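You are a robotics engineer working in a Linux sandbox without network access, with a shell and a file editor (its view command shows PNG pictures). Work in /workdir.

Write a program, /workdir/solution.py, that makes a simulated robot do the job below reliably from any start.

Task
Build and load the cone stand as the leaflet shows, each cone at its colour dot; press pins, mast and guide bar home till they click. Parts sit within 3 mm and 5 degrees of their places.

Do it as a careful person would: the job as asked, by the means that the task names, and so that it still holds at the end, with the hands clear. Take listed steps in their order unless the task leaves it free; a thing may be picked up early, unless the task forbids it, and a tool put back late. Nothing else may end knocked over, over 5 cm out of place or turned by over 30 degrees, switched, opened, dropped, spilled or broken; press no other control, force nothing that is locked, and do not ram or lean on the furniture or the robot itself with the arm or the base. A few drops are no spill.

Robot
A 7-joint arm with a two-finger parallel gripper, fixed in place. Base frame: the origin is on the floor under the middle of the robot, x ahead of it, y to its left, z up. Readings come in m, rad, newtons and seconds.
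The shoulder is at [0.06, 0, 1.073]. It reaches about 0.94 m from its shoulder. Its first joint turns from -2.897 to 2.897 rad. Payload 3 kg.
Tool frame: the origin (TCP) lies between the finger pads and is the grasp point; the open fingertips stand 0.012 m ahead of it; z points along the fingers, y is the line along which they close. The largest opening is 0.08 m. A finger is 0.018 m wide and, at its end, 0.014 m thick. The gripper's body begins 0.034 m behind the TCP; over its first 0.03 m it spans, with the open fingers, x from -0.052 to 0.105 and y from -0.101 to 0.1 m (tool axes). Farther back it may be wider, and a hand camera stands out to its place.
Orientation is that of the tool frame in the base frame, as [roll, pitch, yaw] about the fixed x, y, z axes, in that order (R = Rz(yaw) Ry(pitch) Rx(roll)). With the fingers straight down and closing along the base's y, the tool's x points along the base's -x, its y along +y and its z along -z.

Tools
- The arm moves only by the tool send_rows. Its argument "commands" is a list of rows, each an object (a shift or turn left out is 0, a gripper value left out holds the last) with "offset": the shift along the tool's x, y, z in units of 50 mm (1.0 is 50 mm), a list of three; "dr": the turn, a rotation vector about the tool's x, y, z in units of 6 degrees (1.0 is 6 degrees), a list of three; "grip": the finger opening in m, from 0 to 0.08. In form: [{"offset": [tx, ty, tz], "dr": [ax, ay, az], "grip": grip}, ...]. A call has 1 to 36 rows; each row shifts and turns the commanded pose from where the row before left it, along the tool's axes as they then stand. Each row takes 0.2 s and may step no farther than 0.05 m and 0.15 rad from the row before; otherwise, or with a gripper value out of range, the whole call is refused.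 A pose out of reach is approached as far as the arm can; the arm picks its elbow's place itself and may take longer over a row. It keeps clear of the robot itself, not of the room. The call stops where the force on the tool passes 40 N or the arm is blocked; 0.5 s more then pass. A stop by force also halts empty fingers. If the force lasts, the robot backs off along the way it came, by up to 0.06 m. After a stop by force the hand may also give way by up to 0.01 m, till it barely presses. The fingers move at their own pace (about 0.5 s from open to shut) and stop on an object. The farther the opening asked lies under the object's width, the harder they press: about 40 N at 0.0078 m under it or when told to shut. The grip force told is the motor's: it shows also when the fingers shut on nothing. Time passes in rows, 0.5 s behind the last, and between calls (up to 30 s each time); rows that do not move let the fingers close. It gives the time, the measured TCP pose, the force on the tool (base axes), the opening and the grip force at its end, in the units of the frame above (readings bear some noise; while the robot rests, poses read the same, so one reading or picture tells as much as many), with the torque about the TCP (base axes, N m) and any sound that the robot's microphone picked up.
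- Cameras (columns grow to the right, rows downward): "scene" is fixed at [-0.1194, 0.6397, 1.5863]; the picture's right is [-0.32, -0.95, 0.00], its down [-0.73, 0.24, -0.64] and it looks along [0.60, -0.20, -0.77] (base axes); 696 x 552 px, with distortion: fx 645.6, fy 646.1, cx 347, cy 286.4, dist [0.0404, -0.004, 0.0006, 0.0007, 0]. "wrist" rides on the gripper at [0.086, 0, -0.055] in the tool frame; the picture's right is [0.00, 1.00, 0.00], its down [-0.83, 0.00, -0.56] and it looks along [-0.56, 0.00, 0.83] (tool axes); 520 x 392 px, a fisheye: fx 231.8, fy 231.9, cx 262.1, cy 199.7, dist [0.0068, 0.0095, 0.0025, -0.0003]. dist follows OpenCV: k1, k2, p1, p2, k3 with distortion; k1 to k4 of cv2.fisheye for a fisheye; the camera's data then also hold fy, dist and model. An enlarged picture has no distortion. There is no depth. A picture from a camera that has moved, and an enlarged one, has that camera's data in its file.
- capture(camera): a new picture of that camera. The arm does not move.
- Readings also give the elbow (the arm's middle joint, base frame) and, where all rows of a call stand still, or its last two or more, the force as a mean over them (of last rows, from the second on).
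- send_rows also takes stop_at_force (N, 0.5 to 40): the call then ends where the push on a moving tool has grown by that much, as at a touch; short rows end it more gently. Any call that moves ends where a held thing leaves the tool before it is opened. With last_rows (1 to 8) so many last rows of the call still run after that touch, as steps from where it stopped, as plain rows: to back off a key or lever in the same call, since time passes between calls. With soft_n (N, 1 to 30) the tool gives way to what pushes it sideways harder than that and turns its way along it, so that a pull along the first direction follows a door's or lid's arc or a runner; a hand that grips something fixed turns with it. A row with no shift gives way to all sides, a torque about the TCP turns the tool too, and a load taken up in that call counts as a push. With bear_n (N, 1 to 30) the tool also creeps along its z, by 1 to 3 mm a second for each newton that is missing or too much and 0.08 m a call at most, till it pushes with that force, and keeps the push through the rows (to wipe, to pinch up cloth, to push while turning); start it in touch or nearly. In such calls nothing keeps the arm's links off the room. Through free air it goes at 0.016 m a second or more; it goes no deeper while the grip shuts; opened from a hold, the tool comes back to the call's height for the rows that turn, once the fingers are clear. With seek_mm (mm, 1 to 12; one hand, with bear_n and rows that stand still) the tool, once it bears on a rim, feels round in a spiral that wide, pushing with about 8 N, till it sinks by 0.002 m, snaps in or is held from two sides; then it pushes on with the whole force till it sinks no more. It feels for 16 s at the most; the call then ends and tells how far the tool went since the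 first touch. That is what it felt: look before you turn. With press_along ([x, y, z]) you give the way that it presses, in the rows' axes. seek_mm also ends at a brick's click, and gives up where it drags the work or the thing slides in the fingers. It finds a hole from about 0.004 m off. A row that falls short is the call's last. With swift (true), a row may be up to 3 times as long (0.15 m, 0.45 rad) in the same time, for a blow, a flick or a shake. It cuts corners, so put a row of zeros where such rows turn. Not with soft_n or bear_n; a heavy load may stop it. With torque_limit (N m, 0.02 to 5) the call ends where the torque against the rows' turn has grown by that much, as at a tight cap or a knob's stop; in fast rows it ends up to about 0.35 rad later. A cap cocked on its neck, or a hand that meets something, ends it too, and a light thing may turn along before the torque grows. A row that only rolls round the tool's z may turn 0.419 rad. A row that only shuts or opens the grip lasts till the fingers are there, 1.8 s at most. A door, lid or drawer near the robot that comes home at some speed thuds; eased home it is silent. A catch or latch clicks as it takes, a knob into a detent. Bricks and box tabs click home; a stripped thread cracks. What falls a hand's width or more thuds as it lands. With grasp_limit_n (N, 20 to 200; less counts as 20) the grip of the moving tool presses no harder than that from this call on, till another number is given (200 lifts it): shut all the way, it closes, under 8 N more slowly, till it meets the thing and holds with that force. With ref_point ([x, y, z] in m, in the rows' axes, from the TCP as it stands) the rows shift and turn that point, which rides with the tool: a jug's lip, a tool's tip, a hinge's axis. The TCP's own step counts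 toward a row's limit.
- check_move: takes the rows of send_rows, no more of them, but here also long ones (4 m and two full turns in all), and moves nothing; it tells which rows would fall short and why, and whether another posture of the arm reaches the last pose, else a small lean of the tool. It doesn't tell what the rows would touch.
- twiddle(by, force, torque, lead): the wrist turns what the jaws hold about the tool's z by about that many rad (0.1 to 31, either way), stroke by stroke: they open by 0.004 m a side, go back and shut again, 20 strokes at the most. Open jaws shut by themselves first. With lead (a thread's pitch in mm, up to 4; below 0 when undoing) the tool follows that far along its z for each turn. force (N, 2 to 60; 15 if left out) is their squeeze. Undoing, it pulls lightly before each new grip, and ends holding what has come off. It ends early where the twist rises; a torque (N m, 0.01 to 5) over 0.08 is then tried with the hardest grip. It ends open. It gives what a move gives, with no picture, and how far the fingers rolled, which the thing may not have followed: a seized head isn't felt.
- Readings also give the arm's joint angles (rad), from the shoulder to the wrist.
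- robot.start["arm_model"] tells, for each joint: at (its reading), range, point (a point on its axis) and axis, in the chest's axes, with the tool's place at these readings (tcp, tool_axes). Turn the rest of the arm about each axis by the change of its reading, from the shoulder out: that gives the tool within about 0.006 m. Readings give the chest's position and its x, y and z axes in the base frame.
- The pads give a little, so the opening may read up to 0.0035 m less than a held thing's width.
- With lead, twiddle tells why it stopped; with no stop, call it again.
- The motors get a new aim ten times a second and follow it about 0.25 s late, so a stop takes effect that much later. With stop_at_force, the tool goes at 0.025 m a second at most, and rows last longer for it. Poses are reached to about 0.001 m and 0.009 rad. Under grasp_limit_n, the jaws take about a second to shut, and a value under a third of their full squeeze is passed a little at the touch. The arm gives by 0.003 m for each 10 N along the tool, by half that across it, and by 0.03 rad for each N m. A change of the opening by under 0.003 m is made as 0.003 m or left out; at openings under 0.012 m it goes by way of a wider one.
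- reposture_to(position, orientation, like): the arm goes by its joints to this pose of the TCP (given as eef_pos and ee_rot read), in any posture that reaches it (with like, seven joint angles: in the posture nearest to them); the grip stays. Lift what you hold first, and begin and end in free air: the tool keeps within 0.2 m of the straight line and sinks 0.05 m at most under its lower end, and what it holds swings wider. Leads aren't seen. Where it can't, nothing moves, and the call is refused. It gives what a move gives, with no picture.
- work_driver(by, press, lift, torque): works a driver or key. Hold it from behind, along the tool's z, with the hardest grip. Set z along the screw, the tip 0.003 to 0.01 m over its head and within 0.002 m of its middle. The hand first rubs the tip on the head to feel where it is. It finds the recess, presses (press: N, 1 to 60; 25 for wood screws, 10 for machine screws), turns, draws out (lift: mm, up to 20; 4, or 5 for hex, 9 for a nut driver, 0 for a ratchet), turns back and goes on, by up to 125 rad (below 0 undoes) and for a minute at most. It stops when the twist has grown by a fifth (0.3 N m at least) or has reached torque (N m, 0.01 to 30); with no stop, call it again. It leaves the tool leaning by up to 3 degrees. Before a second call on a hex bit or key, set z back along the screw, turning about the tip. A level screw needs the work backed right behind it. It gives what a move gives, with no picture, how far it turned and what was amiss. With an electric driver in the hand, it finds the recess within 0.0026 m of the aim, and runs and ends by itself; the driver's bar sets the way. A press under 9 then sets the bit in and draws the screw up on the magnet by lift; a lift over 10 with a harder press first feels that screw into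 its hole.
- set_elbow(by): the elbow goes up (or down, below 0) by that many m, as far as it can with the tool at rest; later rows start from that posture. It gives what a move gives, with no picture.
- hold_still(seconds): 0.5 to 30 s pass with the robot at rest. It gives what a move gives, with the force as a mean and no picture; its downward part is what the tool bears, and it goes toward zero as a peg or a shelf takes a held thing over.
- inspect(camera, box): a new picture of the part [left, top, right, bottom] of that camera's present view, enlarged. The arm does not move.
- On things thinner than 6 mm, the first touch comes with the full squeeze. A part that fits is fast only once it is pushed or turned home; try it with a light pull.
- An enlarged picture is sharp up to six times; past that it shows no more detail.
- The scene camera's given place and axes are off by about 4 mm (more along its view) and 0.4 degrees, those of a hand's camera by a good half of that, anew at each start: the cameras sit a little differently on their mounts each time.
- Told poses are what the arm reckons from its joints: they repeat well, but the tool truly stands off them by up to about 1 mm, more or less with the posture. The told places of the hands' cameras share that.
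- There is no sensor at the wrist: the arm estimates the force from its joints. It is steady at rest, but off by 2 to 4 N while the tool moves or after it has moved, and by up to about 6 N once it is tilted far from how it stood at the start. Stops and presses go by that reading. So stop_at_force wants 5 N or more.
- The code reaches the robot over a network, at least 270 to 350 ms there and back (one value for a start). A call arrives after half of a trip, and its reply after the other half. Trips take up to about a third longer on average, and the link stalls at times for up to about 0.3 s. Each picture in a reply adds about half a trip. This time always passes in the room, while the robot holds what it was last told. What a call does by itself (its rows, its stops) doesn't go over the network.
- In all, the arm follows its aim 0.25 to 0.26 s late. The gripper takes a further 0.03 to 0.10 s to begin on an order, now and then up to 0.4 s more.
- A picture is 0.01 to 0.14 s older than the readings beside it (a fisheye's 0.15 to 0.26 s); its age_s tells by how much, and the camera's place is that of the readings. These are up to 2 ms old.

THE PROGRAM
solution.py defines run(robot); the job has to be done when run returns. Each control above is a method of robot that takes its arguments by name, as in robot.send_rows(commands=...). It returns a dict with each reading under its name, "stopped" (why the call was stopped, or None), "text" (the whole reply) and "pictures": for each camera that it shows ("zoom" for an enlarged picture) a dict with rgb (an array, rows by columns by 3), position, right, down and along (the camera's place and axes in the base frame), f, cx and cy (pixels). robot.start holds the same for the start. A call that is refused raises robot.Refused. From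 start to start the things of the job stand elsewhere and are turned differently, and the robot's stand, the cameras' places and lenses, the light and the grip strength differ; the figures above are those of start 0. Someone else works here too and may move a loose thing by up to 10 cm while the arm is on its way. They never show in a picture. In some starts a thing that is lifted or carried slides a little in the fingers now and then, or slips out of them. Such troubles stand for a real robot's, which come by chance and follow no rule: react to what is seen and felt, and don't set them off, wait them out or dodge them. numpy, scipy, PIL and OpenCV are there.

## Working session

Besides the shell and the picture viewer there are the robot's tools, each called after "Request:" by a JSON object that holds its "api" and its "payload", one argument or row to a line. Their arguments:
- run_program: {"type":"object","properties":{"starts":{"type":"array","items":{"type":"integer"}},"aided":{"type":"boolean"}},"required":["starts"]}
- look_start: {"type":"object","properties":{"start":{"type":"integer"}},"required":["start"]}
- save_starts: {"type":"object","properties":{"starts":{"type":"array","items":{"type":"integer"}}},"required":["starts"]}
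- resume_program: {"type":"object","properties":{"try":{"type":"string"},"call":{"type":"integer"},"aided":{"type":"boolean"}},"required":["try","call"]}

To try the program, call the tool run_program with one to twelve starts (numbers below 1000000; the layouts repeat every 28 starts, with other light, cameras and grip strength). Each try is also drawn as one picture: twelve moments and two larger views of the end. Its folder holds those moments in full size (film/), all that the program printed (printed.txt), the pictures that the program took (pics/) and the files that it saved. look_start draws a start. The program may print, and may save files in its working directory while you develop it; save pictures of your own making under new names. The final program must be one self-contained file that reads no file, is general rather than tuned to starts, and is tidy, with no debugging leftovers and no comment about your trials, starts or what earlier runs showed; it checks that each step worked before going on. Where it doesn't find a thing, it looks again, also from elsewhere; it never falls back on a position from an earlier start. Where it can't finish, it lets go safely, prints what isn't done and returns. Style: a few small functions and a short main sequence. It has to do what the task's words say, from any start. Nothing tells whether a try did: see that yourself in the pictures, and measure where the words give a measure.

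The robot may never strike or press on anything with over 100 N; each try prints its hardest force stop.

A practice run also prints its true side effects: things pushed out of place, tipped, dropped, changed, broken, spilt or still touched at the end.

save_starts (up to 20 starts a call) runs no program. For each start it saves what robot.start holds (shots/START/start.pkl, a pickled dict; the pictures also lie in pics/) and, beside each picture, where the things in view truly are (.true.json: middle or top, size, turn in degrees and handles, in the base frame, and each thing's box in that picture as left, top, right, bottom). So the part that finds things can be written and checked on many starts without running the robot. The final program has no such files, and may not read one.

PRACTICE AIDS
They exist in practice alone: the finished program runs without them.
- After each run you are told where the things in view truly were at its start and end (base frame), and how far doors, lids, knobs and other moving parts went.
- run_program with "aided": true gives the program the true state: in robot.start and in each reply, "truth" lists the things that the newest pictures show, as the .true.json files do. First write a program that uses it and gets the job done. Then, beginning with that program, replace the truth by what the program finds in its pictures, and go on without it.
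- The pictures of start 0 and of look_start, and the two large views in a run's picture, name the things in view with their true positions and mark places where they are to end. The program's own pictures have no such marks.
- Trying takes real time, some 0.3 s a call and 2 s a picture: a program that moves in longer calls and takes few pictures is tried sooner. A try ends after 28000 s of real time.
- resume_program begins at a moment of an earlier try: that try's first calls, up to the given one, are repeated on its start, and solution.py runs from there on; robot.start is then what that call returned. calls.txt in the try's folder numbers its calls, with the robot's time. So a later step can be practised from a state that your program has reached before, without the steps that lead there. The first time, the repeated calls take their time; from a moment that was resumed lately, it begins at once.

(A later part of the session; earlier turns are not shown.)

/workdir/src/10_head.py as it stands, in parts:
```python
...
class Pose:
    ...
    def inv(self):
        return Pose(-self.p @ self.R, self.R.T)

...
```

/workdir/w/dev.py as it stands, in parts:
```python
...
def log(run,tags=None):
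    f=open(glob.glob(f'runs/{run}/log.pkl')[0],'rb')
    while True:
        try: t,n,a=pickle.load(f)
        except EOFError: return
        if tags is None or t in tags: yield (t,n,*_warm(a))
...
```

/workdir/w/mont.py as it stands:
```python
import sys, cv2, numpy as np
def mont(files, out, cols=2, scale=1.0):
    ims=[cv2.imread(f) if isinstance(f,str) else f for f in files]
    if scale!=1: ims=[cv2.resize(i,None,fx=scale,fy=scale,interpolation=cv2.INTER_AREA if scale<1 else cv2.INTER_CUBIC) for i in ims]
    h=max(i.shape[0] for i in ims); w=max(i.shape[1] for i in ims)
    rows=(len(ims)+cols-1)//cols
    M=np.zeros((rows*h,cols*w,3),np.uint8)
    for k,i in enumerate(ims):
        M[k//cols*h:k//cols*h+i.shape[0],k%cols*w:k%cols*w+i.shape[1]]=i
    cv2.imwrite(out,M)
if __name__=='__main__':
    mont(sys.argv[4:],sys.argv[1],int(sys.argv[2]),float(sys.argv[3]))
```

```bash
cd /workdir; ls runs | tail -12; cat w/ev.py; cat w/dev.py; cat w/sub.py; cat w/show.py; cat w/mkres.py
```

```text
031_start28
032_start28
033_start28
034_start29
035_start61
035_start64
035_start66
035_start67
035_start68
035_start69
035_start85
035_start86
# ev.py RUN... : the troubles and what followed
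import sys,glob,re
for pre in sys.argv[1:]:
  for d in sorted(glob.glob(f'runs/{pre}*')):
    L=open(d+'/notes.txt').read().replace(' \n      ','\n@').split('\n'); print('==',d[5:],open(d+'/printed.txt').read()[-60:].strip()); pick=''; seen=set(); odd=False
    for l in L:
        if 'PICK' in l:
            pick=l; m=re.search(r'\|(\d+)\^.*cost (\S+)',l); odd=int(m[1])>3 or float(m[2])>3
            if odd: print('  ',l)
        elif 'INJECT' in l or 'left the tool' in l: print('  ',pick.split(' cost')[0] if not odd else '',re.sub(r'\s+',' ',l)[:45])
        elif l.startswith('@'):
            q=float(l.split()[-1]); key=re.sub(r'\d\b','',l.split('->')[1].split('^')[0])
            if q>0.28 and key not in seen: print('        ',l[1:])
            seen.add(key)
        elif 'TROUBLE' in l and 'stopped on' not in l: print('  ',l[:60])
        elif ('STOPPED' in l and 'injected' not in l and 'sank' not in l) or 'REACH' in l: print('  ',l[:110])
        elif odd and re.search(r'\] (pick|grip|hand|down|check|seek)',l): print('      ',l[:125])
import glob,pickle,sys,json,time
sys.path.insert(0,'/workdir/w')
from mont import mont
for _f in sorted(glob.glob('/workdir/src/[0-9]*.py')): exec(compile(open(_f).read(),_f,'exec'))
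np.set_printoptions(precision=4,suppress=True,linewidth=170)
def draw(view,items,scale=1):
    im=cv2.resize(view.rgb[...,::-1],None,fx=scale,fy=scale,interpolation=cv2.INTER_CUBIC).copy()
    for it in items:
        edges,pose=it[:2]; col=it[2] if len(it)>2 else (0,255,0)
        at,n=outline(edges,pose,view)
        for u in (view.pixels(at)+0.5)*scale-0.5: cv2.circle(im,tuple(np.round(u*16).astype(int).tolist()),10,col,-1,cv2.LINE_AA,4)
    return im
def thaw(d):
    v=View.__new__(View); v.__dict__.update(d); v.told=Pose(*d['told']); v.pose=v.told; v.blurs={}; return v
def survey(n,run='009'):
    D=pickle.load(open(f'runs/{run}_start{n}/log.pkl','rb'))
    V={t:thaw(d) for t,d,w in D['log']}; guess=Pose(*D['base'])
    S=[(v,m[1]) for t,v in V.items() if t.startswith('base') for m in [find_marks(v,0.77)] if m]
    base,mount,err=measure_base(guess,S)
    for v in V.values():
        v.pose=v.told.nudged(mount)
        if v.model=='fisheye':
            r,c=np.indices(v.hidden.shape); v.hidden[np.hypot(c-v.centre[0],r-v.centre[1])>1.08*v.f[0]]=1
        for b in [PALM,*fingers(0.08)]: v.hide((v.told@LENS.inv)(b))
    return V,base,mount,err,S
def truth(n):
    T=json.load(open(f'shots/{n%28}/pics/000_scene.true.json'))['things']+json.load(open(f'shots/{n%28}/pics/000_wrist.true.json'))['things']
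    return list({tuple(t['centre']):t for t in T}.values())
KINDS={k.name:k for k in COUNTS}
def note(*a): print(*a)
def keep(*a): pass
BASE=[None]
def tell(p): return p.kind.name[:4].strip()+'(%.0f,%.0f,%.0f|%.0f^%.0f)'%(*BASE[0].inv(p.middle)*1e3,angle(p.pose.axis,Z)/DEG,np.arctan2(*(BASE[0].R.T@p.pose.R@p.kind.long_way)[1::-1])/DEG)
def _warm(x):
    t,d=x
    if t=='view':
        v=View.__new__(View); v.__dict__.update(d); v.told=Pose(*d['told']); v.pose=Pose(*d['pose']); v.rgb=cv2.imdecode(d['rgb'],1); v.hidden=np.unpackbits(d['hidden'])[:d['shape'][0]*d['shape'][1]].reshape(d['shape']); v.blurs={}; return v
    if t=='pose': return Pose(*d)
    if t=='part': return Part(KINDS[d[0]],Pose(*d[1:]))
    if t=='list': return [_warm(y) for y in d]
    return d
def log(run,tags=None):
    f=open(glob.glob(f'runs/{run}/log.pkl')[0],'rb')
    while True:
        try: t,n,a=pickle.load(f)
        except EOFError: return
        if tags is None or t in tags: yield (t,n,*_warm(a))
def realign(old,view):
    """an old picture as if taken from the place of a new one (for logs whose stations differ)"""
    rows, cols = np.indices(view.hidden.shape)
    flat=(np.stack([cols,rows],-1)-view.centre)/view.f
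    t=np.linalg.norm(flat,axis=-1,keepdims=True)
    ray=np.concatenate([np.sinc(t/np.pi)*flat,np.cos(t)],-1)@view.pose.R.T
    pts=view.pose.p+ray*np.clip((0.76-view.pose.p[2])/np.minimum(ray[...,2:],-0.2),0,1)
    return lambda im: sample(im,np.stack([cols,rows],-1)+old.pixels(pts)-view.pixels(pts))
def true_at(run,n,base):
    T={}
    for t,m,s in log(run,['truth']):
        if n-13<=m<=n:
            for th in eval(s): T[th['name'],tuple(np.round(np.array(th['centre'])/0.004))]=th
    return [(th['name'],base.inv(th['centre'])*1e3,th.get('tilt')) for th in T.values()]
def fitted_at(run,n): return [b for t,m,v,a,b in log(run,['check']) if m<=n]
def sub(path,pairs):
    s=open(path).read()
    for a,b in pairs:
        if isinstance(a,tuple):
            i=s.index(a[0]); j=s.index(a[1],i) if a[1] else len(s); s=s[:i]+b+s[j:]
        else:
            assert a in s,(path,a); s=s.replace(a,b)
    open(path,'w').write(s)
# show.py RUN tags calls... : overlays (red = guess, green = fit)
exec(open('w/dev.py').read())
run,tags=sys.argv[1],sys.argv[2].split(','); calls=list(map(int,sys.argv[3:])); ims=[]
for t,n,vs,a,b in log(run,tags):
    if not calls or n in calls:
        im=draw(vs[0],[(a.kind.shape,a.pose,(0,0,255)),(b.kind.shape,b.pose)]); cv2.putText(im,f'{t} {n}',(5,20),0,0.7,(255,255,0),2); ims.append(im)
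mont(ims,'w/a.png',3 if len(ims)<=6 else 4,1 if len(ims)<=6 else 0.8)
# mkres.py RUN [CALL 'python'] : list the states, or build a resume program
import sys,pickle,base64,zlib,subprocess
f=open(f'runs/{sys.argv[1]}/log.pkl','rb'); L={}; S=[]
while True:
    try: t,n,a=pickle.load(f)
    except EOFError: break
    if t in('start','survey'): L.setdefault(t,a)
    if t=='state':
        S.append((n,len(a[1][2][1]),a[1][2][1][0][1][0][1][:4]))
        if len(sys.argv)>2 and n==int(sys.argv[2]): L[t]=a
if len(sys.argv)<3: print(*{n:f'{n}:{k}{c}' for n,c,k in S}.values()); sys.exit()
assert 'state' in L
open('w/_r.py','w').write(f"_CALL={sys.argv[2]}\n_BLOB={base64.b64encode(zlib.compress(pickle.dumps(L)))!r}\n"+(sys.argv[3] if len(sys.argv)>3 else '')+'\n')
subprocess.run(['./build.sh','w/dbg.py','w/res.py','w/_r.py'])
```

```bash
cd /workdir; python3 w/ev.py 035 2>&1 | cut -c1-220 | head -150
```

```text
== 035_start61 ple cone, yellow cone, teal cone, red cone, mast, guide bar
   [56] PICK pin(-35,-102,21|0^158) [62] STOPPED stopped in row 3: the held thing
         pin(-35,-102,21|0^158) -> pin(-35,-101,21|0^135) 0.70
   [157] PICK felt(236,38,-11|0^103) [162] STOPPED stopped in row 4: the held thin
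   [170] PICK felt(235,129,-11|0^-116) [175] STOPPED stopped in row 4: the held thin
   [186] TROUBLE it does not sit right
         felt(38,0,4|0^-0) -> felt(39,0,4|0^-0) 0.79
   [224] TROUBLE it is not in sight and within reach
   [258] TROUBLE it is not in sight and within reach
   [290] TROUBLE it is not in sight and within reach
   [322] TROUBLE it is not in sight and within reach
   [354] TROUBLE it is not in sight and within reach
== 035_start64 The stand is built and loaded.
   [87] PICK felt(236,39,-11|0^72) [92] STOPPED stopped in row 3: the held thing
   [96] TROUBLE it has slipped from the fingers
         felt(236,39,-11|0^72) -> felt(235,39,-11|0^72) 0.69
   [138] PICK felt(328,39,-11|0^91) [143] STOPPED stopped in row 3: the held thin
   [154] PICK felt(235,39,-11|0^16) [159] STOPPED stopped in row 3: the held thin
   [170] PICK felt(328,128,-11|0^146) [175] STOPPED stopped in row 3: the held thin
   [184] PICK felt(235,129,-11|0^-14) [189] STOPPED stopped in row 3: the held thin
   [239] PICK hold(432,-115,-16|98^-9) cost 4.83 rise 2 -9 48
       [241] pick q 0.66 [-1.1  0.3  0.8] 1.3242
       [244] grip 0.0308 32.3 [-0.5  0.1  0.3]
       [247] hand q 0.60 0.60 [ 0.9 -0.3 -1.3] [-0.2 -0.5 -0.2] [ 0.6 -3.2 -0. ] 0.0308 31.9
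       [252] down -1.4 of 0.0 [ 0.4 -1.1] [-3.6, -2.2, 3.3] False -180 47
       [255] check q 0.56 [-0.  -1.1 -0.8] [ 0.2  0.1 57.3]
   [255] PICK guid(-29,135,-9|0^-0) [262] STOPPED stopped in row 36: the held thi
         guid(210,-120,-9|0^-0) -> guid(213,-118,-8|7^-1) 0.36
         guid(210,-122,-15|2^-0) -> guid(213,-120,-10|1^-0) 0.44
== 035_start66 The stand is built and loaded.
   [35] PICK pin(-134,-102,21|0^178) [41] STOPPED stopped in row 7: the held thing
         pin(-46,-52,1|62^58) -> pin(-46,-53,-1|65^62) 0.53
   [91] PICK pin(-46,-53,-1|65^62) cost 3.11 rise 5 62 35
       [93] pick q 0.48 [ 0.3 -0.8 -0.1] 1.3951
       [96] grip 0.0068 34.7 [-0.1 -0.   0.6]
       [98] hand q 0.69 0.69 [ 0.6 -0.5 -0.6] [-0.6 -0.7  0.2] [ 0.1 -1.1  0. ] 0.0068 33.8
       [102] down 2.8 of 0.0 [0.1 0.3] [1.1, 0.7, 1.1] False 180 29
       [109] check q 0.67 [-2.   0.3 -1.1] [ 1.1  0.2 57.3]
   [145] PICK felt(328,38,-11|0^-30) [151] STOPPED stopped in row 15: the held thi
         felt(328,38,-11|0^-30) -> felt(327,38,-11|0^-30) 0.61
   [205] PICK felt(327,38,-11|0^-8) [210] STOPPED stopped in row 4: the held thin
   [233] PICK felt(236,128,-11|0^43) [238] STOPPED stopped in row 4: the held thin
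   [246] PICK felt(328,128,-11|0^93) [252] STOPPED stopped in row 3: the held thin
         felt(328,128,-11|0^93) -> felt(327,128,-11|1^93) 0.63
== 035_start67 ithin reach). Not fitted: holder, red cone, mast, guide bar
   [123] PICK felt(328,38,-11|0^111) [128] STOPPED stopped in row 3: the held thin
   [136] PICK felt(236,39,-11|0^144) [141] STOPPED stopped in row 3: the held thin
   [149] PICK felt(328,130,-11|0^29) [154] STOPPED stopped in row 3: the held thin
   [162] PICK felt(235,129,-11|0^-101) [167] STOPPED stopped in row 4: the held thin
   [300] TROUBLE it does not sit right
         red(117,2,64|1^118) -> red(118,3,62|1^78) 0.68
         hold(560,240,20|0^-180) -> hold(560,240,29|30^90) 0.33
         hold(80,270,-2|0^-180) -> hold(79,266,-4|34^91) 0.39
         hold(85,260,-6|90^-80) -> hold(82,259,-15|36^92) 0.37
   [394] TROUBLE it is not in sight and within reach
         hold(79,266,-6|34^91) -> hold(79,258,-4|34^91) 0.41
         hold(555,240,20|0^-180) -> hold(552,215,43|30^90) 0.39
         hold(565,250,16|90^60) -> hold(570,247,24|30^90) 0.32
   [458] TROUBLE it is not in sight and within reach
         hold(79,258,-6|34^91) -> hold(78,268,4|148^-87) 0.40
         hold(80,270,-2|0^-180) -> hold(80,259,0|34^91) 0.38
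         hold(85,260,-6|90^-80) -> hold(80,263,-24|37^93) 0.34
   [522] TROUBLE it is not in sight and within reach
         hold(565,250,16|90^60) -> hold(568,250,22|30^90) 0.34
         hold(85,260,-6|90^-80) -> hold(83,260,-16|36^91) 0.38
   [586] TROUBLE it is not in sight and within reach
         hold(80,270,-2|0^-180) -> hold(83,259,-5|35^92) 0.38
         hold(565,250,16|90^60) -> hold(564,258,19|30^90) 0.33
         hold(85,260,-6|90^-80) -> hold(77,264,-23|36^92) 0.35
         hold(-5,270,-5|90^50) -> hold(-6,271,-9|46^-119) 0.33
   [650] TROUBLE it is not in sight and within reach
== 035_start68 The stand is built and loaded.
   [93] PICK felt(328,39,-11|0^101) [98] STOPPED stopped in row 4: the held thing
   [122] PICK felt(236,129,-11|0^-111) [127] STOPPED stopped in row 4: the held thin
   [131] TROUBLE it has slipped from the fingers
         felt(236,129,-11|0^-111) -> felt(234,128,-10|0^-111) 0.70
   [182] TROUBLE it has slipped from the fingers
   [230] TROUBLE it has slipped from the fingers
   [289] PICK felt(328,129,-11|0^-61) [296] STOPPED stopped in row 3: the held thin
   [307] TROUBLE it does not sit right
         felt(117,-1,4|0^-0) -> felt(117,0,4|0^-0) 0.79
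   [354] PICK hold(76,-94,-2|0^105) [360] STOPPED stopped in row 7: the held thin
         hold(76,-94,-2|0^105) -> hold(73,-93,-1|0^80) 0.74
   [595] TROUBLE it does not go in
         guid(211,-121,-9|0^0) -> guid(211,-118,-10|1^1) 0.47
== 035_start69 it is not in sight and within reach). Not fitted: guide bar
   [88] PICK felt(328,39,-11|0^173) [93] STOPPED stopped in row 4: the held thing
   [183] PICK hold(406,69,-7|21^1) cost 1.21 rise 0 44 15
       [185] pick q 0.59 [-1.1  0.4  2.4] 1.2766
       [188] grip 0.0327 30.8 [ 0.1 -0.4 -0.1]
       [190] hand q 0.64 0.64 [ 0.1  0.6 -0. ] [ 0.1  0.8 -0. ] [-0.4  0.1 -0. ] 0.0324 31.2
       [192] down 9.2 of 8.7 [-0.6 -0.5] [0.3, 1.1, 1.8] False 75 11
       [195] check q 0.51 [-0.3 -2.1  1.3] [-0.3 -0.8 57.3]
   [210] TROUBLE it is not where it was put
         guid(210,-120,-9|0^-0) -> guid(211,-153,-16|169^-4) 0.29
         guid(196,-159,-54|23^180) -> guid(190,-156,-37|6^177) 0.29
   [340] TROUBLE it is not in sight and within reach
         guid(190,-156,-37|6^177) -> guid(185,-156,-38|5^177) 0.29
         guid(220,-159,-33|9^180) -> guid(215,-159,-43|0^-180) 0.30
         guid(184,-158,-26|10^-1) -> guid(197,-155,-24|17^-3) 0.30
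   [386] TROUBLE it is not in sight and within reach
   [432] TROUBLE it is not in sight and within reach
   [478] TROUBLE it is not in sight and within reach
   [524] TROUBLE it is not in sight and within reach
== 035_start85 ple cone, yellow cone, teal cone, red cone, mast, guide bar
   [91] PICK felt(328,39,-11|0^81) [96] STOPPED stopped in row 3: the held thing
   [104] TROUBLE it does not sit right
         felt(-117,0,4|0^-0) -> felt(-117,-0,4|0^-0) 0.76
   [158] PICK felt(-117,-0,4|0^-108) cost 6.72 rise 8 -153 50
       [160] pick q 0.59 [-0.3 -0.4 -0.1] 0.5066
    [163] STOPPED stopped in row 3: the held thin
       [164] grip 0.0524 1.4 [-0.1  0.4  0.1]
       [167] hand q 0.59 0.59 [ 0.3  0.2 -0.2] [ 0.4  0.2 -0.1] [0.  0.4 0. ] 0.0524 1.3
       [169] down 42.4 of 42.2 [ 0.5 -1.5] [1.6, 0.4, 2.0] False 30 49
       [172] check q 0.56 [ 1.4 -2.2 -0.6] [-0.1  0.2 57.3]
   [172] TROUBLE it does not sit right
         felt(-115,5,4|0^-0) -> felt(-116,0,4|0^0) 0.77
   [210] PICK felt(-116,0,4|0^158) cost 6.70 rise 8 -157 50
       [212] pick q 0.60 [-0.4 -0.2 -0.1] 0.1777
    [215] STOPPED stopped in row 4: the held thin
       [216] grip 0.052 1.6 [-0.3  0.5 -0.2]
       [219] hand q 0.59 0.59 [-0.5  0.   0.4] [-0.7  0.1  0.2] [-0.1 -1.2 -0.1] 0.052 1.2
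       [222] down 42.3 of 42.7 [-0.2 -0.7] [1.8, -1.2, 0.2] False 30 51
       [225] check q 0.56 [ 1.3 -1.7 -0.5] [-0.2  0.2 57.3]
   [225] PICK felt(236,39,-11|0^152) [230] STOPPED stopped in row 4: the held thin
   [238] PICK felt(235,129,-11|0^-18) [243] STOPPED stopped in row 2: the held thin
   [254] TROUBLE it does not sit right
         felt(39,-0,4|0^-0) -> felt(39,-0,4|0^-0) 0.79
   [298] TROUBLE it is not in sight and within reach
         felt(-400,-210,-18|0^-0) -> felt(-436,-213,-46|152^-10) 0.30
   [336] TROUBLE it is not in sight and within reach
   [374] TROUBLE it is not in sight and within reach
   [412] TROUBLE it is not in sight and within reach
   [456] TROUBLE it is not in sight and within reach
== 035_start86 The stand is built and loaded.
   [67] TROUBLE it does not sit right
         pin(39,3,29|1^-75) -> pin(39,1,28|1^80) 0.75
         pin(27,-6,-2|20^23) -> pin(39,0,-5|2^68) 0.30
   [132] TROUBLE it does not sit right
         pin(117,3,28|1^-64) -> pin(117,1,27|2^73) 0.71
   [178] PICK felt(328,38,-11|0^67) [183] STOPPED stopped in row 3: the held thin
   [194] PICK felt(235,39,-11|0^143) [199] STOPPED stopped in row 4: the held thin
   [208] PICK felt(327,128,-11|0^108) [213] STOPPED stopped in row 4: the held thin
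   [221] PICK felt(235,128,-11|0^-153) [226] STOPPED stopped in row 3: the held thin
   [238] TROUBLE it is no longer where it was
         hold(350,-25,-12|0^0) -> hold(349,-21,-1|0^160) 0.63
         hold(85,275,-5|90^40) -> hold(79,263,-5|35^97) 0.38
   [347] PICK hold(82,-166,-8|17^-104) cost 1.02 rise 0 105 10
       [349] pick q 0.49 [-0.9  0.1  1. ] 0.5269
       [352] grip 0.033 35.7 [ 0.2  0.1 -0.1]
```

```bash
cd /workdir; for r in 85 61 86; do echo == $r; grep -E "check|down|PICK" runs/035_start$r/notes.txt | cut -c1-130 | head -36; done; cat runs/035_start85/printed.txt | tail -5; ls runs/035_start85
```

```text
== 85
[18] PICK pin(-35,-102,21|0^140) cost 0.80 rise 0 95 0
[30] down 3.5 of 0.0 [ 0.3 -0. ] [0.4, -0.4, -0.5] False 105 1
[37] check q 0.71 [-1.   2.9  0.2] [ 0.3 -1.2 57.3]
[37] PICK pin(16,-102,21|0^69) cost 0.80 rise 0 99 0
[47] down 2.5 of 0.0 [ 0.  -0.1] [0.8, -3.0, -3.6] False 105 1
[54] check q 0.71 [-1.   3.   0.2] [ 0.2 -1.2 57.3]
[54] PICK pin(-85,-102,21|0^-172) cost 0.80 rise 0 98 0
[64] down 2.4 of 0.0 [-0.1  1. ] [-0.3, -0.3, -3.1] False 90 1
[71] check q 0.70 [-0.4  3.3  0.3] [ 0.1 -1.3 57.3]
[71] PICK pin(-135,-101,21|0^-70) cost 0.80 rise 0 110 0
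[83] down 4.8 of 0.0 [-0.1  0.2] [-0.2, -1.5, -0.3] False 90 0
[91] check q 0.72 [0.  3.1 0.2] [ 0.  -1.1 57.3]
[91] PICK felt(328,39,-11|0^81) cost 0.68 rise 0 66 0
[101] down 30.7 of 30.6 [0.1 0.1] [1.4, -1.2, 1.4] False 120 1
[104] check q 0.72 [ 1.  -2.6 -0.1] [-0.1  0.2 57.3]
[146] PICK teal(-239,8,33|0^3) cost 0.00 rise 0 113 0
[158] check q 0.66 [-0.6 -0.3  0.1] [ 0.1  0.5 57.3]
[158] PICK felt(-117,-0,4|0^-108) cost 6.72 rise 8 -153 50
[169] down 42.4 of 42.2 [ 0.5 -1.5] [1.6, 0.4, 2.0] False 30 49
[172] check q 0.56 [ 1.4 -2.2 -0.6] [-0.1  0.2 57.3]
[210] PICK felt(-116,0,4|0^158) cost 6.70 rise 8 -157 50
[222] down 42.3 of 42.7 [-0.2 -0.7] [1.8, -1.2, 0.2] False 30 51
[225] check q 0.56 [ 1.3 -1.7 -0.5] [-0.2  0.2 57.3]
[225] PICK felt(236,39,-11|0^152) cost 0.69 rise 0 77 0
[235] down 31.2 of 31.2 [ 0.4 -0.5] [1.3, 1.1, 0.6] False 120 1
[238] check q 0.71 [ 0.6 -1.7 -0.2] [-0.   0.  57.3]
[238] PICK felt(235,129,-11|0^-18) cost 1.25 rise 0 132 10
[251] down 31.3 of 31.4 [ 0.4 -1.3] [0.2, -2.4, 2.2] False 150 11
[254] check q 0.71 [ 0.2 -3.3 -0.3] [-0.  -0.  57.3]
== 61
[21] PICK pin(15,-101,21|0^111) cost 0.80 rise 0 96 0
[30] down 2.3 of 0.0 [0.5 0.1] [-0.8, -0.1, -1.6] False 105 1
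[37] check q 0.72 [-0.9  2.8  0. ] [ 0.2 -1.4 57.3]
[37] PICK pin(-134,-101,21|0^-62) cost 0.80 rise 0 118 0
[49] down 2.5 of 0.0 [-0.5  0.7] [-0.5, 0.6, -0.7] False 105 0
[56] check q 0.70 [-1.   2.6  0.1] [ 0.5 -0.9 57.3]
[56] PICK pin(-35,-102,21|0^158) cost 0.80 rise 0 98 0
[110] PICK pin(-84,-102,21|0^71) cost 0.80 rise 0 116 0
[119] down 3.7 of 0.0 [0.1 0.6] [-1.0, 1.2, -2.6] False 90 2
[126] check q 0.73 [0.2 3.6 0.4] [-0.1 -1.5 57.3]
[126] PICK pin(-35,-101,21|0^135) cost 0.80 rise 0 105 0
[135] down 3.0 of 0.0 [-0.4  0.1] [0.8, -0.6, -0.9] False 90 1
[142] check q 0.74 [-0.2  3.8  0.4] [ 0.1 -2.  57.3]
[142] PICK felt(328,38,-11|0^39) cost 0.68 rise 0 69 0
[154] down 30.5 of 30.7 [-0.  -0.8] [-1.2, 0.7, 0.3] False 120 2
[157] check q 0.68 [ 0.3 -2.4 -0.4] [-0.1 -0.1 57.3]
[157] PICK felt(236,38,-11|0^103) cost 0.68 rise 0 73 0
[167] down 30.5 of 30.8 [ 0.8 -0.7] [-1.1, 0.5, 1.0] False 120 2
[170] check q 0.69 [ 1.3 -1.9 -0.2] [-0.2  0.3 57.3]
[170] PICK felt(235,129,-11|0^-116) cost 1.05 rise 0 139 10
[183] down 32.0 of 32.3 [-0.2 -1.8] [-1.5, 0.5, 1.5] False 165 11
[186] check q 0.68 [-0.6 -3.1 -0.6] [-0.1  0.  57.3]
== 86
[18] PICK pin(-134,-101,21|0^-126) cost 0.80 rise 0 114 0
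[27] down 2.9 of 0.0 [ 0.5 -0.9] [-1.1, -0.4, -5.9] False 105 1
[34] check q 0.72 [-1.4  3.   0.4] [ 0.5 -1.3 57.3]
[34] PICK pin(15,-102,21|0^97) cost 0.80 rise 0 97 0
[46] down 3.7 of 0.0 [-0.1 -0.6] [0.1, -0.2, -5.5] False 105 2
[54] check q 0.72 [-1.4  3.   0.5] [ 0.6 -1.5 57.3]
[54] PICK pin(-35,-102,21|0^127) cost 0.80 rise 0 112 0
[63] down 2.9 of 0.0 [-0.2 -0. ] [-1.4, 0.1, -6.9] True 90 2
[67] check q 0.72 [-0.7  3.7  1.3] [ 0.2 -0.9 57.3]
[113] PICK pin(-84,-102,21|0^170) cost 0.80 rise 0 110 0
[125] down 2.0 of 0.0 [-0.3 -0.2] [0.0, -0.8, -6.4] False 90 1
[132] check q 0.74 [-0.6  3.7  0.4] [ 0.6 -1.2 57.3]
[178] PICK felt(328,38,-11|0^67) cost 0.68 rise 0 67 0
[191] down 29.9 of 30.2 [ 0.  -1.4] [0.7, -0.3, 0.1] False 120 2
[194] check q 0.70 [ 0.7 -2.3 -0.6] [-0.2  0.3 57.3]
[194] PICK felt(235,39,-11|0^143) cost 0.68 rise 0 83 0
[205] down 30.3 of 30.4 [-0.2 -0.5] [-0.2, -1.0, -1.3] False 120 3
[208] check q 0.69 [ 0.3 -2.3 -0.5] [-0.1  0.1 57.3]
[208] PICK felt(327,128,-11|0^108) cost 0.70 rise 0 33 0
[218] down 30.7 of 30.6 [-0.2  1.2] [0.0, -0.7, -0.9] False 110 1
[221] check q 0.70 [-0.2  0.9 -1.1] [ 0.   0.1 57.3]
[221] PICK felt(235,128,-11|0^-153) cost 0.84 rise 0 177 0
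[233] down 30.6 of 30.6 [0.4 0.9] [-0.2, -0.7, -2.3] False 117 2
[236] check q 0.70 [-0.4  0.7  0.6] [-0.   0.1 57.3]
[236] PICK hold(288,-31,-2|0^-165) cost 0.12 rise 0 67 0
[308] PICK hold(224,-64,-2|0^-153) cost 0.12 rise 0 78 0
[317] down 3.7 of 3.8 [-0.4 -0.1] [-0.1, -1.3, -0.6] False 120 1
[320] check q 0.48 [ 0.1 -1.5 -0.3] [ 0.1  0.1 57.3]
[320] PICK hold(293,-104,-2|0^-114) cost 0.12 rise 0 62 0
[332] down 3.7 of 3.9 [-0.1 -0. ] [0.8, -1.3, -0.8] False 120 1
[335] check q 0.48 [ 0.2 -1.2 -0.1] [ 0.2 -0.  57.3]
[335] PICK hold(349,-21,-2|0^-64) cost 0.12 rise 0 70 0
[344] down 4.8 of 4.5 [-0.1 -0.3] [0.6, -0.5, -0.3] False 95 2
[347] check q 0.46 [-0.1 -0.4  0.2] [-0.1 -0.3 57.3]
[347] PICK hold(82,-166,-8|17^-104) cost 1.02 rise 0 105 10
[359] down 4.8 of 4.7 [0.5 0.1] [-0.3, -0.9, -1.1] False 42 22
Stopped (felt pad: it does not sit right; it is not in sight and within reach). Not fitted: felt pad, felt pad, holder, holder, holder, holder, purple cone, yellow cone, teal cone, red cone, mast, guide bar
calls.txt
film
film.png
log.pkl
notes.txt
pics
printed.txt
solution.py
```

```bash
cd /workdir; cat > w/t42.py <<'E'
exec(open('w/dev.py').read())
np.set_printoptions(precision=2)
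for d in sorted(glob.glob('runs/035_*')):
    run=d[5:]; base=next(log(run,['survey']))[3]; T={}
    for t,n,s in log(run,['truth']):
        for th in eval(s):
            p=base.inv(th['centre'])*1e3
            if 'pin' in th['name'] and abs(p[1])<4 and p[2]<29.5: T[round(p[0]/39)]=(p,th)
    print(run)
    for k in sorted(T): print('   ',T[k][0],{a:b for a,b in T[k][1].items() if a not in('centre','box','size')})
E
python3 w/t42.py
```

```text
035_start61
    [-116.51    2.57   27.76] {'name': 'spool pin', 'yaw': -38.0, 'tilt': 1, 'foot_top_z': [0.755, 0.84]}
    [-38.72   2.6   27.76] {'name': 'spool pin', 'yaw': -57.0, 'tilt': 1, 'foot_top_z': [0.755, 0.84]}
    [39.76  3.34 27.76] {'name': 'spool pin', 'yaw': -70.0, 'tilt': 1, 'foot_top_z': [0.755, 0.84]}
    [117.55   1.96  27.76] {'name': 'spool pin', 'yaw': -65.0, 'tilt': 1, 'foot_top_z': [0.755, 0.84]}
035_start64
    [-118.74    1.55   25.79] {'name': 'spool pin', 'yaw': -45.0, 'tilt': 0, 'foot_top_z': [0.755, 0.84]}
    [-40.25   2.2   25.79] {'name': 'spool pin', 'yaw': -45.0, 'tilt': 0, 'foot_top_z': [0.756, 0.841]}
    [38.23  1.45 25.79] {'name': 'spool pin', 'yaw': -53.0, 'tilt': 0, 'foot_top_z': [0.755, 0.84]}
    [116.02   1.4   25.79] {'name': 'spool pin', 'yaw': -68.0, 'tilt': 0, 'foot_top_z': [0.755, 0.84]}
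035_start66
    [-116.72    0.05   26.6 ] {'name': 'spool pin', 'yaw': -51.0, 'tilt': 0, 'foot_top_z': [0.755, 0.84]}
    [-38.23   0.74  26.6 ] {'name': 'spool pin', 'yaw': -176.0, 'tilt': 0, 'foot_top_z': [0.755, 0.84]}
    [39.55  0.72 26.6 ] {'name': 'spool pin', 'yaw': -61.0, 'tilt': 0, 'foot_top_z': [0.755, 0.84]}
    [118.04  -0.    26.6 ] {'name': 'spool pin', 'yaw': -60.0, 'tilt': 0, 'foot_top_z': [0.755, 0.84]}
035_start67
    [-116.5     1.     26.22] {'name': 'spool pin', 'yaw': -30.0, 'tilt': 0, 'foot_top_z': [0.756, 0.841]}
    [-38.71   1.07  25.22] {'name': 'spool pin', 'yaw': -44.0, 'tilt': 0, 'foot_top_z': [0.755, 0.84]}
    [39.77  1.84 25.22] {'name': 'spool pin', 'yaw': -45.0, 'tilt': 0, 'foot_top_z': [0.755, 0.84]}
    [117.56   1.91  25.22] {'name': 'spool pin', 'yaw': -59.0, 'tilt': 0, 'foot_top_z': [0.755, 0.84]}
035_start68
    [-115.04   -0.05   25.94] {'name': 'spool pin', 'yaw': -30.0, 'tilt': 0, 'foot_top_z': [0.755, 0.84]}
    [-37.26   0.    25.94] {'name': 'spool pin', 'yaw': -45.0, 'tilt': 0, 'foot_top_z': [0.755, 0.84]}
    [40.52  0.06 25.94] {'name': 'spool pin', 'yaw': -56.0, 'tilt': 0, 'foot_top_z': [0.755, 0.84]}
    [118.3    0.11  25.94] {'name': 'spool pin', 'yaw': -82.0, 'tilt': 0, 'foot_top_z': [0.755, 0.84]}
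035_start69
    [-117.52   -1.36   24.53] {'name': 'spool pin', 'yaw': -49.0, 'tilt': 1, 'foot_top_z': [0.755, 0.84]}
    [-39.03  -2.05  24.53] {'name': 'spool pin', 'yaw': -35.0, 'tilt': 0, 'foot_top_z': [0.755, 0.84]}
    [38.75 -2.05 24.53] {'name': 'spool pin', 'yaw': -59.0, 'tilt': 1, 'foot_top_z': [0.755, 0.84]}
    [116.54  -2.04  24.53] {'name': 'spool pin', 'yaw': -76.0, 'tilt': 1, 'foot_top_z': [0.755, 0.84]}
035_start85
    [-117.63    1.69   26.48] {'name': 'spool pin', 'yaw': -37.0, 'tilt': 1, 'foot_top_z': [0.755, 0.84]}
    [-39.14   0.91  26.48] {'name': 'spool pin', 'yaw': -40.0, 'tilt': 1, 'foot_top_z': [0.755, 0.84]}
    [39.35  1.54 26.48] {'name': 'spool pin', 'yaw': -55.0, 'tilt': 1, 'foot_top_z': [0.755, 0.84]}
    [117.84   0.76  26.48] {'name': 'spool pin', 'yaw': -62.0, 'tilt': 1, 'foot_top_z': [0.755, 0.84]}
035_start86
    [-117.72    2.25   26.32] {'name': 'spool pin', 'yaw': -53.0, 'tilt': 0, 'foot_top_z': [0.756, 0.841]}
    [-39.23   1.6   26.32] {'name': 'spool pin', 'yaw': -40.0, 'tilt': 0, 'foot_top_z': [0.755, 0.84]}
    [38.55  1.66 27.32] {'name': 'spool pin', 'yaw': -65.0, 'tilt': 0, 'foot_top_z': [0.757, 0.842]}
    [116.33   1.72  26.32] {'name': 'spool pin', 'yaw': -61.0, 'tilt': 0, 'foot_top_z': [0.755, 0.84]}
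```

```bash
cd /workdir; for r in 64 66 68; do echo == $r; grep -A7 -E "PICK felt" runs/035_start$r/notes.txt | grep -E "PICK felt|grip|STOPPED|TROUBLE|EMPTY|hand" | cut -c1-150; done; echo; grep -A40 "PICK guid" runs/035_start68/notes.txt | grep -vE "^ |found" | cut -c1-170 | tail -60
```

```text
== 64
[87] PICK felt(236,39,-11|0^72) cost 0.68 rise 0 72 0
[92]   STOPPED stopped in row 3: the held thing left the tool; the commanded pose is now the measured one
[93] grip 0.053 2.0 [-0.3  0.1  1.2]
[96] TROUBLE it has slipped from the fingers
[138] PICK felt(328,39,-11|0^91) cost 0.68 rise 0 61 0
[143]   STOPPED stopped in row 3: the held thing left the tool; the commanded pose is now the measured one
[144] grip 0.0515 2.0 [0.1 0.1 0.9]
[146] hand q 0.67 0.67 [-0.1 -0.5 -0.5] [-0.1 -0.5 -0.5] [-0.1  0.   0. ] 0.0515 1.1
[154] PICK felt(235,39,-11|0^16) cost 0.68 rise 0 76 0
[159]   STOPPED stopped in row 3: the held thing left the tool; the commanded pose is now the measured one
[160] grip 0.0503 2.4 [-0.2 -0.7  0.6]
[162] hand q 0.53 0.53 [-0.  -0.5 -0.4] [-0.  -0.6 -0.4] [ 0.7  0.  -0. ] 0.0503 2.1
[170] PICK felt(328,128,-11|0^146) cost 0.69 rise 0 56 0
[175]   STOPPED stopped in row 3: the held thing left the tool; the commanded pose is now the measured one
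[176] grip 0.0519 1.1 [-0.3  0.4  0.1]
[178] hand q 0.54 0.54 [ 0.1 -0.4 -0.4] [ 0.1 -0.4 -0.4] [-0.1 -0.1 -0. ] 0.0519 0.8
[184] PICK felt(235,129,-11|0^-14) cost 0.84 rise 0 -179 0
[189]   STOPPED stopped in row 3: the held thing left the tool; the commanded pose is now the measured one
[190] grip 0.0526 1.0 [0.  0.3 0.7]
[192] hand q 0.62 0.62 [-0.1 -0.5 -0.2] [-0.1 -0.5 -0.2] [-0.4 -0.1 -0. ] 0.0526 2.0
== 66
[145] PICK felt(328,38,-11|0^-30) cost 0.68 rise 0 60 0
[150] grip 0.0521 2.5 [-0.2  0.6 -0.3]
[151]   STOPPED stopped in row 15: the held thing left the tool; the commanded pose is now the measured one
[151] TROUBLE the arm was stopped on its way
[205] PICK felt(327,38,-11|0^-8) cost 0.68 rise 0 67 0
[210]   STOPPED stopped in row 4: the held thing left the tool; the commanded pose is now the measured one
[211] grip 0.0521 1.9 [0.3 0.  0.1]
[213] hand q 0.67 0.67 [-0.4 -0.8  0.6] [-0.3 -0.7  0.6] [-0.9  0.6  0. ] 0.0521 1.0
[218] PICK felt(236,39,-11|0^-72) cost 0.68 rise 0 78 0
[223] grip 0.0524 2.1 [0.2 0.4 0.6]
[225] hand q 0.66 0.66 [ 0.2 -0.7  0.5] [ 0.2 -0.6  0.5] [-0.4 -0.   0. ] 0.0524 1.9
[233] PICK felt(236,128,-11|0^43) cost 0.96 rise 0 133 10
[238]   STOPPED stopped in row 4: the held thing left the tool; the commanded pose is now the measured one
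[239] grip 0.0517 1.0 [-0.1 -0.2  0. ]
[241] hand q 0.49 0.49 [ 0.1 -0.7  0.7] [ 0.1 -0.8  0.8] [ 0.1 -0.1 -0. ] 0.0517 1.3
[246] PICK felt(328,128,-11|0^93) cost 1.05 rise 0 63 10
[251] grip 0.0521 1.9 [-0.2 -0.3 -0.1]
[252]   STOPPED stopped in row 3: the held thing left the tool; the commanded pose is now the measured one
[252] TROUBLE the arm was stopped on its way
[306] PICK felt(327,128,-11|0^-8) cost 1.03 rise 0 67 10
[311] grip 0.0524 1.3 [-0.4  0.3  0.2]
[315] hand q 0.60 0.60 [ 0.6 -0.6  3.3] [ 0.6 -0.7  3.3] [ 0.8 -0.1 -0.1] 0.0524 0.9
== 68
[93] PICK felt(328,39,-11|0^101) cost 0.68 rise 0 56 0
[98]   STOPPED stopped in row 4: the held thing left the tool; the commanded pose is now the measured one
[99] grip 0.0524 1.9 [-0.1  0.1  0.3]
[101] hand q 0.49 0.49 [-0.   1.2  1.5] [-0.   1.2  1.5] [ 0.4 -0.2  0. ] 0.0524 2.6
[109] PICK felt(236,39,-11|0^-116) cost 0.69 rise 0 79 0
[114] grip 0.0507 1.5 [-0.4  0.1  0.9]
[116] hand q 0.53 0.53 [-0.1  1.6 -0.2] [-0.1  1.3 -0.2] [1.3 0.5 0. ] 0.0507 1.9
[122] PICK felt(236,129,-11|0^-111) cost 1.54 rise 0 129 10
[127]   STOPPED stopped in row 4: the held thing left the tool; the commanded pose is now the measured one
[128] grip 0.052 1.1 [-0.1  0.5  0.3]
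[131] TROUBLE it has slipped from the fingers
[174] PICK felt(234,128,-11|0^177) cost 1.13 rise 0 132 10
[179] grip 0.0507 1.7 [ 0.4 -0.1  1.2]
[182] TROUBLE it has slipped from the fingers
[222] PICK felt(235,128,-11|0^176) cost 1.52 rise 0 131 10
[227] grip 0.0524 2.1 [ 0.3 -0.7  0.8]
[230] TROUBLE it has slipped from the fingers
[273] PICK felt(234,127,-11|0^-173) cost 1.25 rise 0 142 10
[278] grip 0.0513 1.4 [ 0.6 -0.5  0.2]
[280] hand q 0.58 0.58 [0.6 2.  3.5] [0.4 0.8 3.5] [ 7.5 -1.1 -1.4] 0.0513 1.7
[282] hand q 0.54 0.54 [-0.2 -0.   0.2] [-0.3  0.1  0.2] [-0.3 -0.1  0.1] 0.0513 1.9
[289] PICK felt(328,129,-11|0^-61) cost 1.86 rise 1 74 20
[296]   STOPPED stopped in row 3: the held thing left the tool; the commanded pose is now the measured one
[297] grip 0.0513 1.9 [ 0.4 -0.5 -0.2]
[299] hand q 0.59 0.59 [-0.   1.6  0.2] [0.  1.6 0.2] [ 0.3  0.2 -0.1] 0.0513 2.3
[307] TROUBLE it does not sit right

[506] hand q 0.67 0.67 [-0.2  1.4  0.4] [0.3 0.9 0.4] [ 0.3  0.3 -0. ] 0.0452 35.9
[511] down -0.1 of 0.0 [0.2 0.6] [0.4, -1.5, 2.1] False 90 2
[514] check q 0.70 [ 0.1 -0.2  0.1] [-0.1  0.4 57.3]
[514] PICK yell(-215,31,33|0^-45) cost 0.02 rise 0 106 0
[516] pick q 0.65 [-0.7 -1.1  0.7] 0.4137
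[519] grip 0.0452 35.9 [ 0.4 -0.2  0.7]
[521] hand q 0.62 0.62 [ 0.2  1.6 -0.5] [ 0.3 -0.  -0.5] [ 1.1  0.1 -0. ] 0.0452 36.4
[526] down 0.9 of 0.0 [-0.6  0.1] [0.5, -0.9, -0.4] False 135 2
[529] check q 0.69 [ 0.1 -0.9  0.2] [-0.3  0.2 57.3]
[529] PICK red(-281,119,33|0^-163) cost 0.86 rise 0 105 10
[531] pick q 0.67 [-0.7 -1.6  0.4] 0.4827
[534] grip 0.0456 35.8 [-0.3 -0.5  0. ]
[536] hand q 0.66 0.66 [-0.3  1.7 -0.6] [ 0.1 -0.5 -0.7] [ 1.5  0.3 -0. ] 0.0456 35.6
[539] down 0.1 of 0.0 [-0.8  0.1] [0.9, -0.3, 2.1] False 120 12
[542] check q 0.74 [-0.1 -1.   0.5] [-0.3  0.3 57.3]
[542] PICK mast(166,129,83|0^156) cost 0.96 rise 0 90 10
[545] pick q 0.61 [-1.9 -0.5  0.2] 0.2143
[548] grip 0.0119 36.3 [ 0.1 -0.5  0.3]
[551] hand q 0.60 0.60 [-0.1  1.4 -0.4] [ 0.6  0.6 -0.5] [0.2 0.2 0.1] 0.0119 36.2
[556] down 1.6 of 0.0 [-0.2  0.7] [-1.5, -0.1, 1.1] False 90 10
[557] press [0.2 0.1 1.5] [-0.5, 0.4, 5.4] False
[558] press [0.5 0.3 1.4] [-0.6, -0.7, 9.5] False
[559] press [0.3 0.  1.3] [-0.6, -1.1, 13.8] False
[560]   HEARD snap
[560] press [-0.3  0.8  0.2] [-1.9, 0.1, 16.4] True
[564] check q 0.64 [-0.5 -0.9 -0.3] [-0.1  0.5 57.3]
[564] PICK guid(211,-121,-9|0^0) cost 0.19 rise 0 0 0
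[567] pick q 0.50 [-1.7  0.3 -0.5] 0.6468
[570] grip 0.0153 35.8 [ 0.1  0.  -0.3]
[573] hand q 0.42 0.42 [ 5.4  1.8 -1.3] [ 5.2  1.8 -1.3] [-0.1 -0.5 -0.2] 0.0153 35.9
[578] seek None
[578] down 16.0 of 0.0 [-3.7  0.5] [-2.5, -4.3, 8.1] False -180 1
[581] hand q 0.43 0.43 [ 0.5 -0.1 -0.6] [ 0.6 -0.1 -0.6] [-0.2  0.2  0.2] 0.0153 36.2
[586] seek None
[586] down 16.0 of 0.0 [-3.5 -1.2] [-3.4, -4.8, 8.1] False -180 1
[589] hand q 0.42 0.42 [-1.9 -0.1 -0.1] [-1.9 -0.1 -0.1] [ 0.2 -0.2  0. ] 0.0153 35.7
[595] seek None
[595] down 16.1 of 0.0 [-3.8 -0.5] [-2.3, -3.9, 5.4] False -180 1
[595] TROUBLE it does not go in
[649] PICK guid(211,-118,-9|0^1) cost 0.19 rise 0 1 0
[652] pick q 0.48 [-1.9  1.2 -0.5] 0.1839
[655] grip 0.0153 35.7 [-0.1  0.4 -0.2]
[658] hand q 0.42 0.42 [ 3.6  1.5 -0. ] [ 3.6  1.5 -0. ] [0.1 0.1 0. ] 0.0153 36.1
[661] seek None
[661] down 15.4 of 0.0 [-3.1 -0.7] [0.1, -4.8, 7.6] False -180 1
[664] hand q 0.43 0.43 [ 0.  -0.  -0.5] [ 0.1 -0.  -0.5] [0.  0.3 0. ] 0.0153 35.7
[670] seek None
[670] down 16.0 of 0.0 [-3.7 -0.3] [-0.4, -4.4, 8.1] False -180 1
[673] hand q 0.43 0.43 [-3.7 -0.   0. ] [-3.7 -0.1  0. ] [ 0.1 -0.1 -0. ] 0.0153 35.8
[679]   STOPPED stopped in row 2: it sank and bears again, or is held from two sides; the commanded pose is now the measured one
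[679] seek stopped in row 2: it sank and bears again, or is held from two sides; the commanded pose is now the measured one
[679] down 1.4 of 0.0 [ 3.  -1.6] [0.1, -1.1, 0.2] False -180 1
[680] press [ 1.3 -2.5  1.3] [0.5, -8.2, 6.9] False
[681] press [ 1.7 -1.5  1.3] [2.1, -10.2, 10.7] False
[682] press [ 1.8 -1.1  1.1] [3.8, -12.5, 15.0] False
[683] press [ 1.7 -1.   1.1] [7.1, -14.5, 19.4] False
[684] press [ 1.7 -0.7  0.9] [10.1, -16.6, 24.7] False
[685]   HEARD snap
[685] press [ 2.1 -0.5 -0.1] [12.2, -18.1, 27.3] True
[689] check q 0.38 [ 0.7 -1.1 -0.6] [-0.5  0.3 57.3]
```

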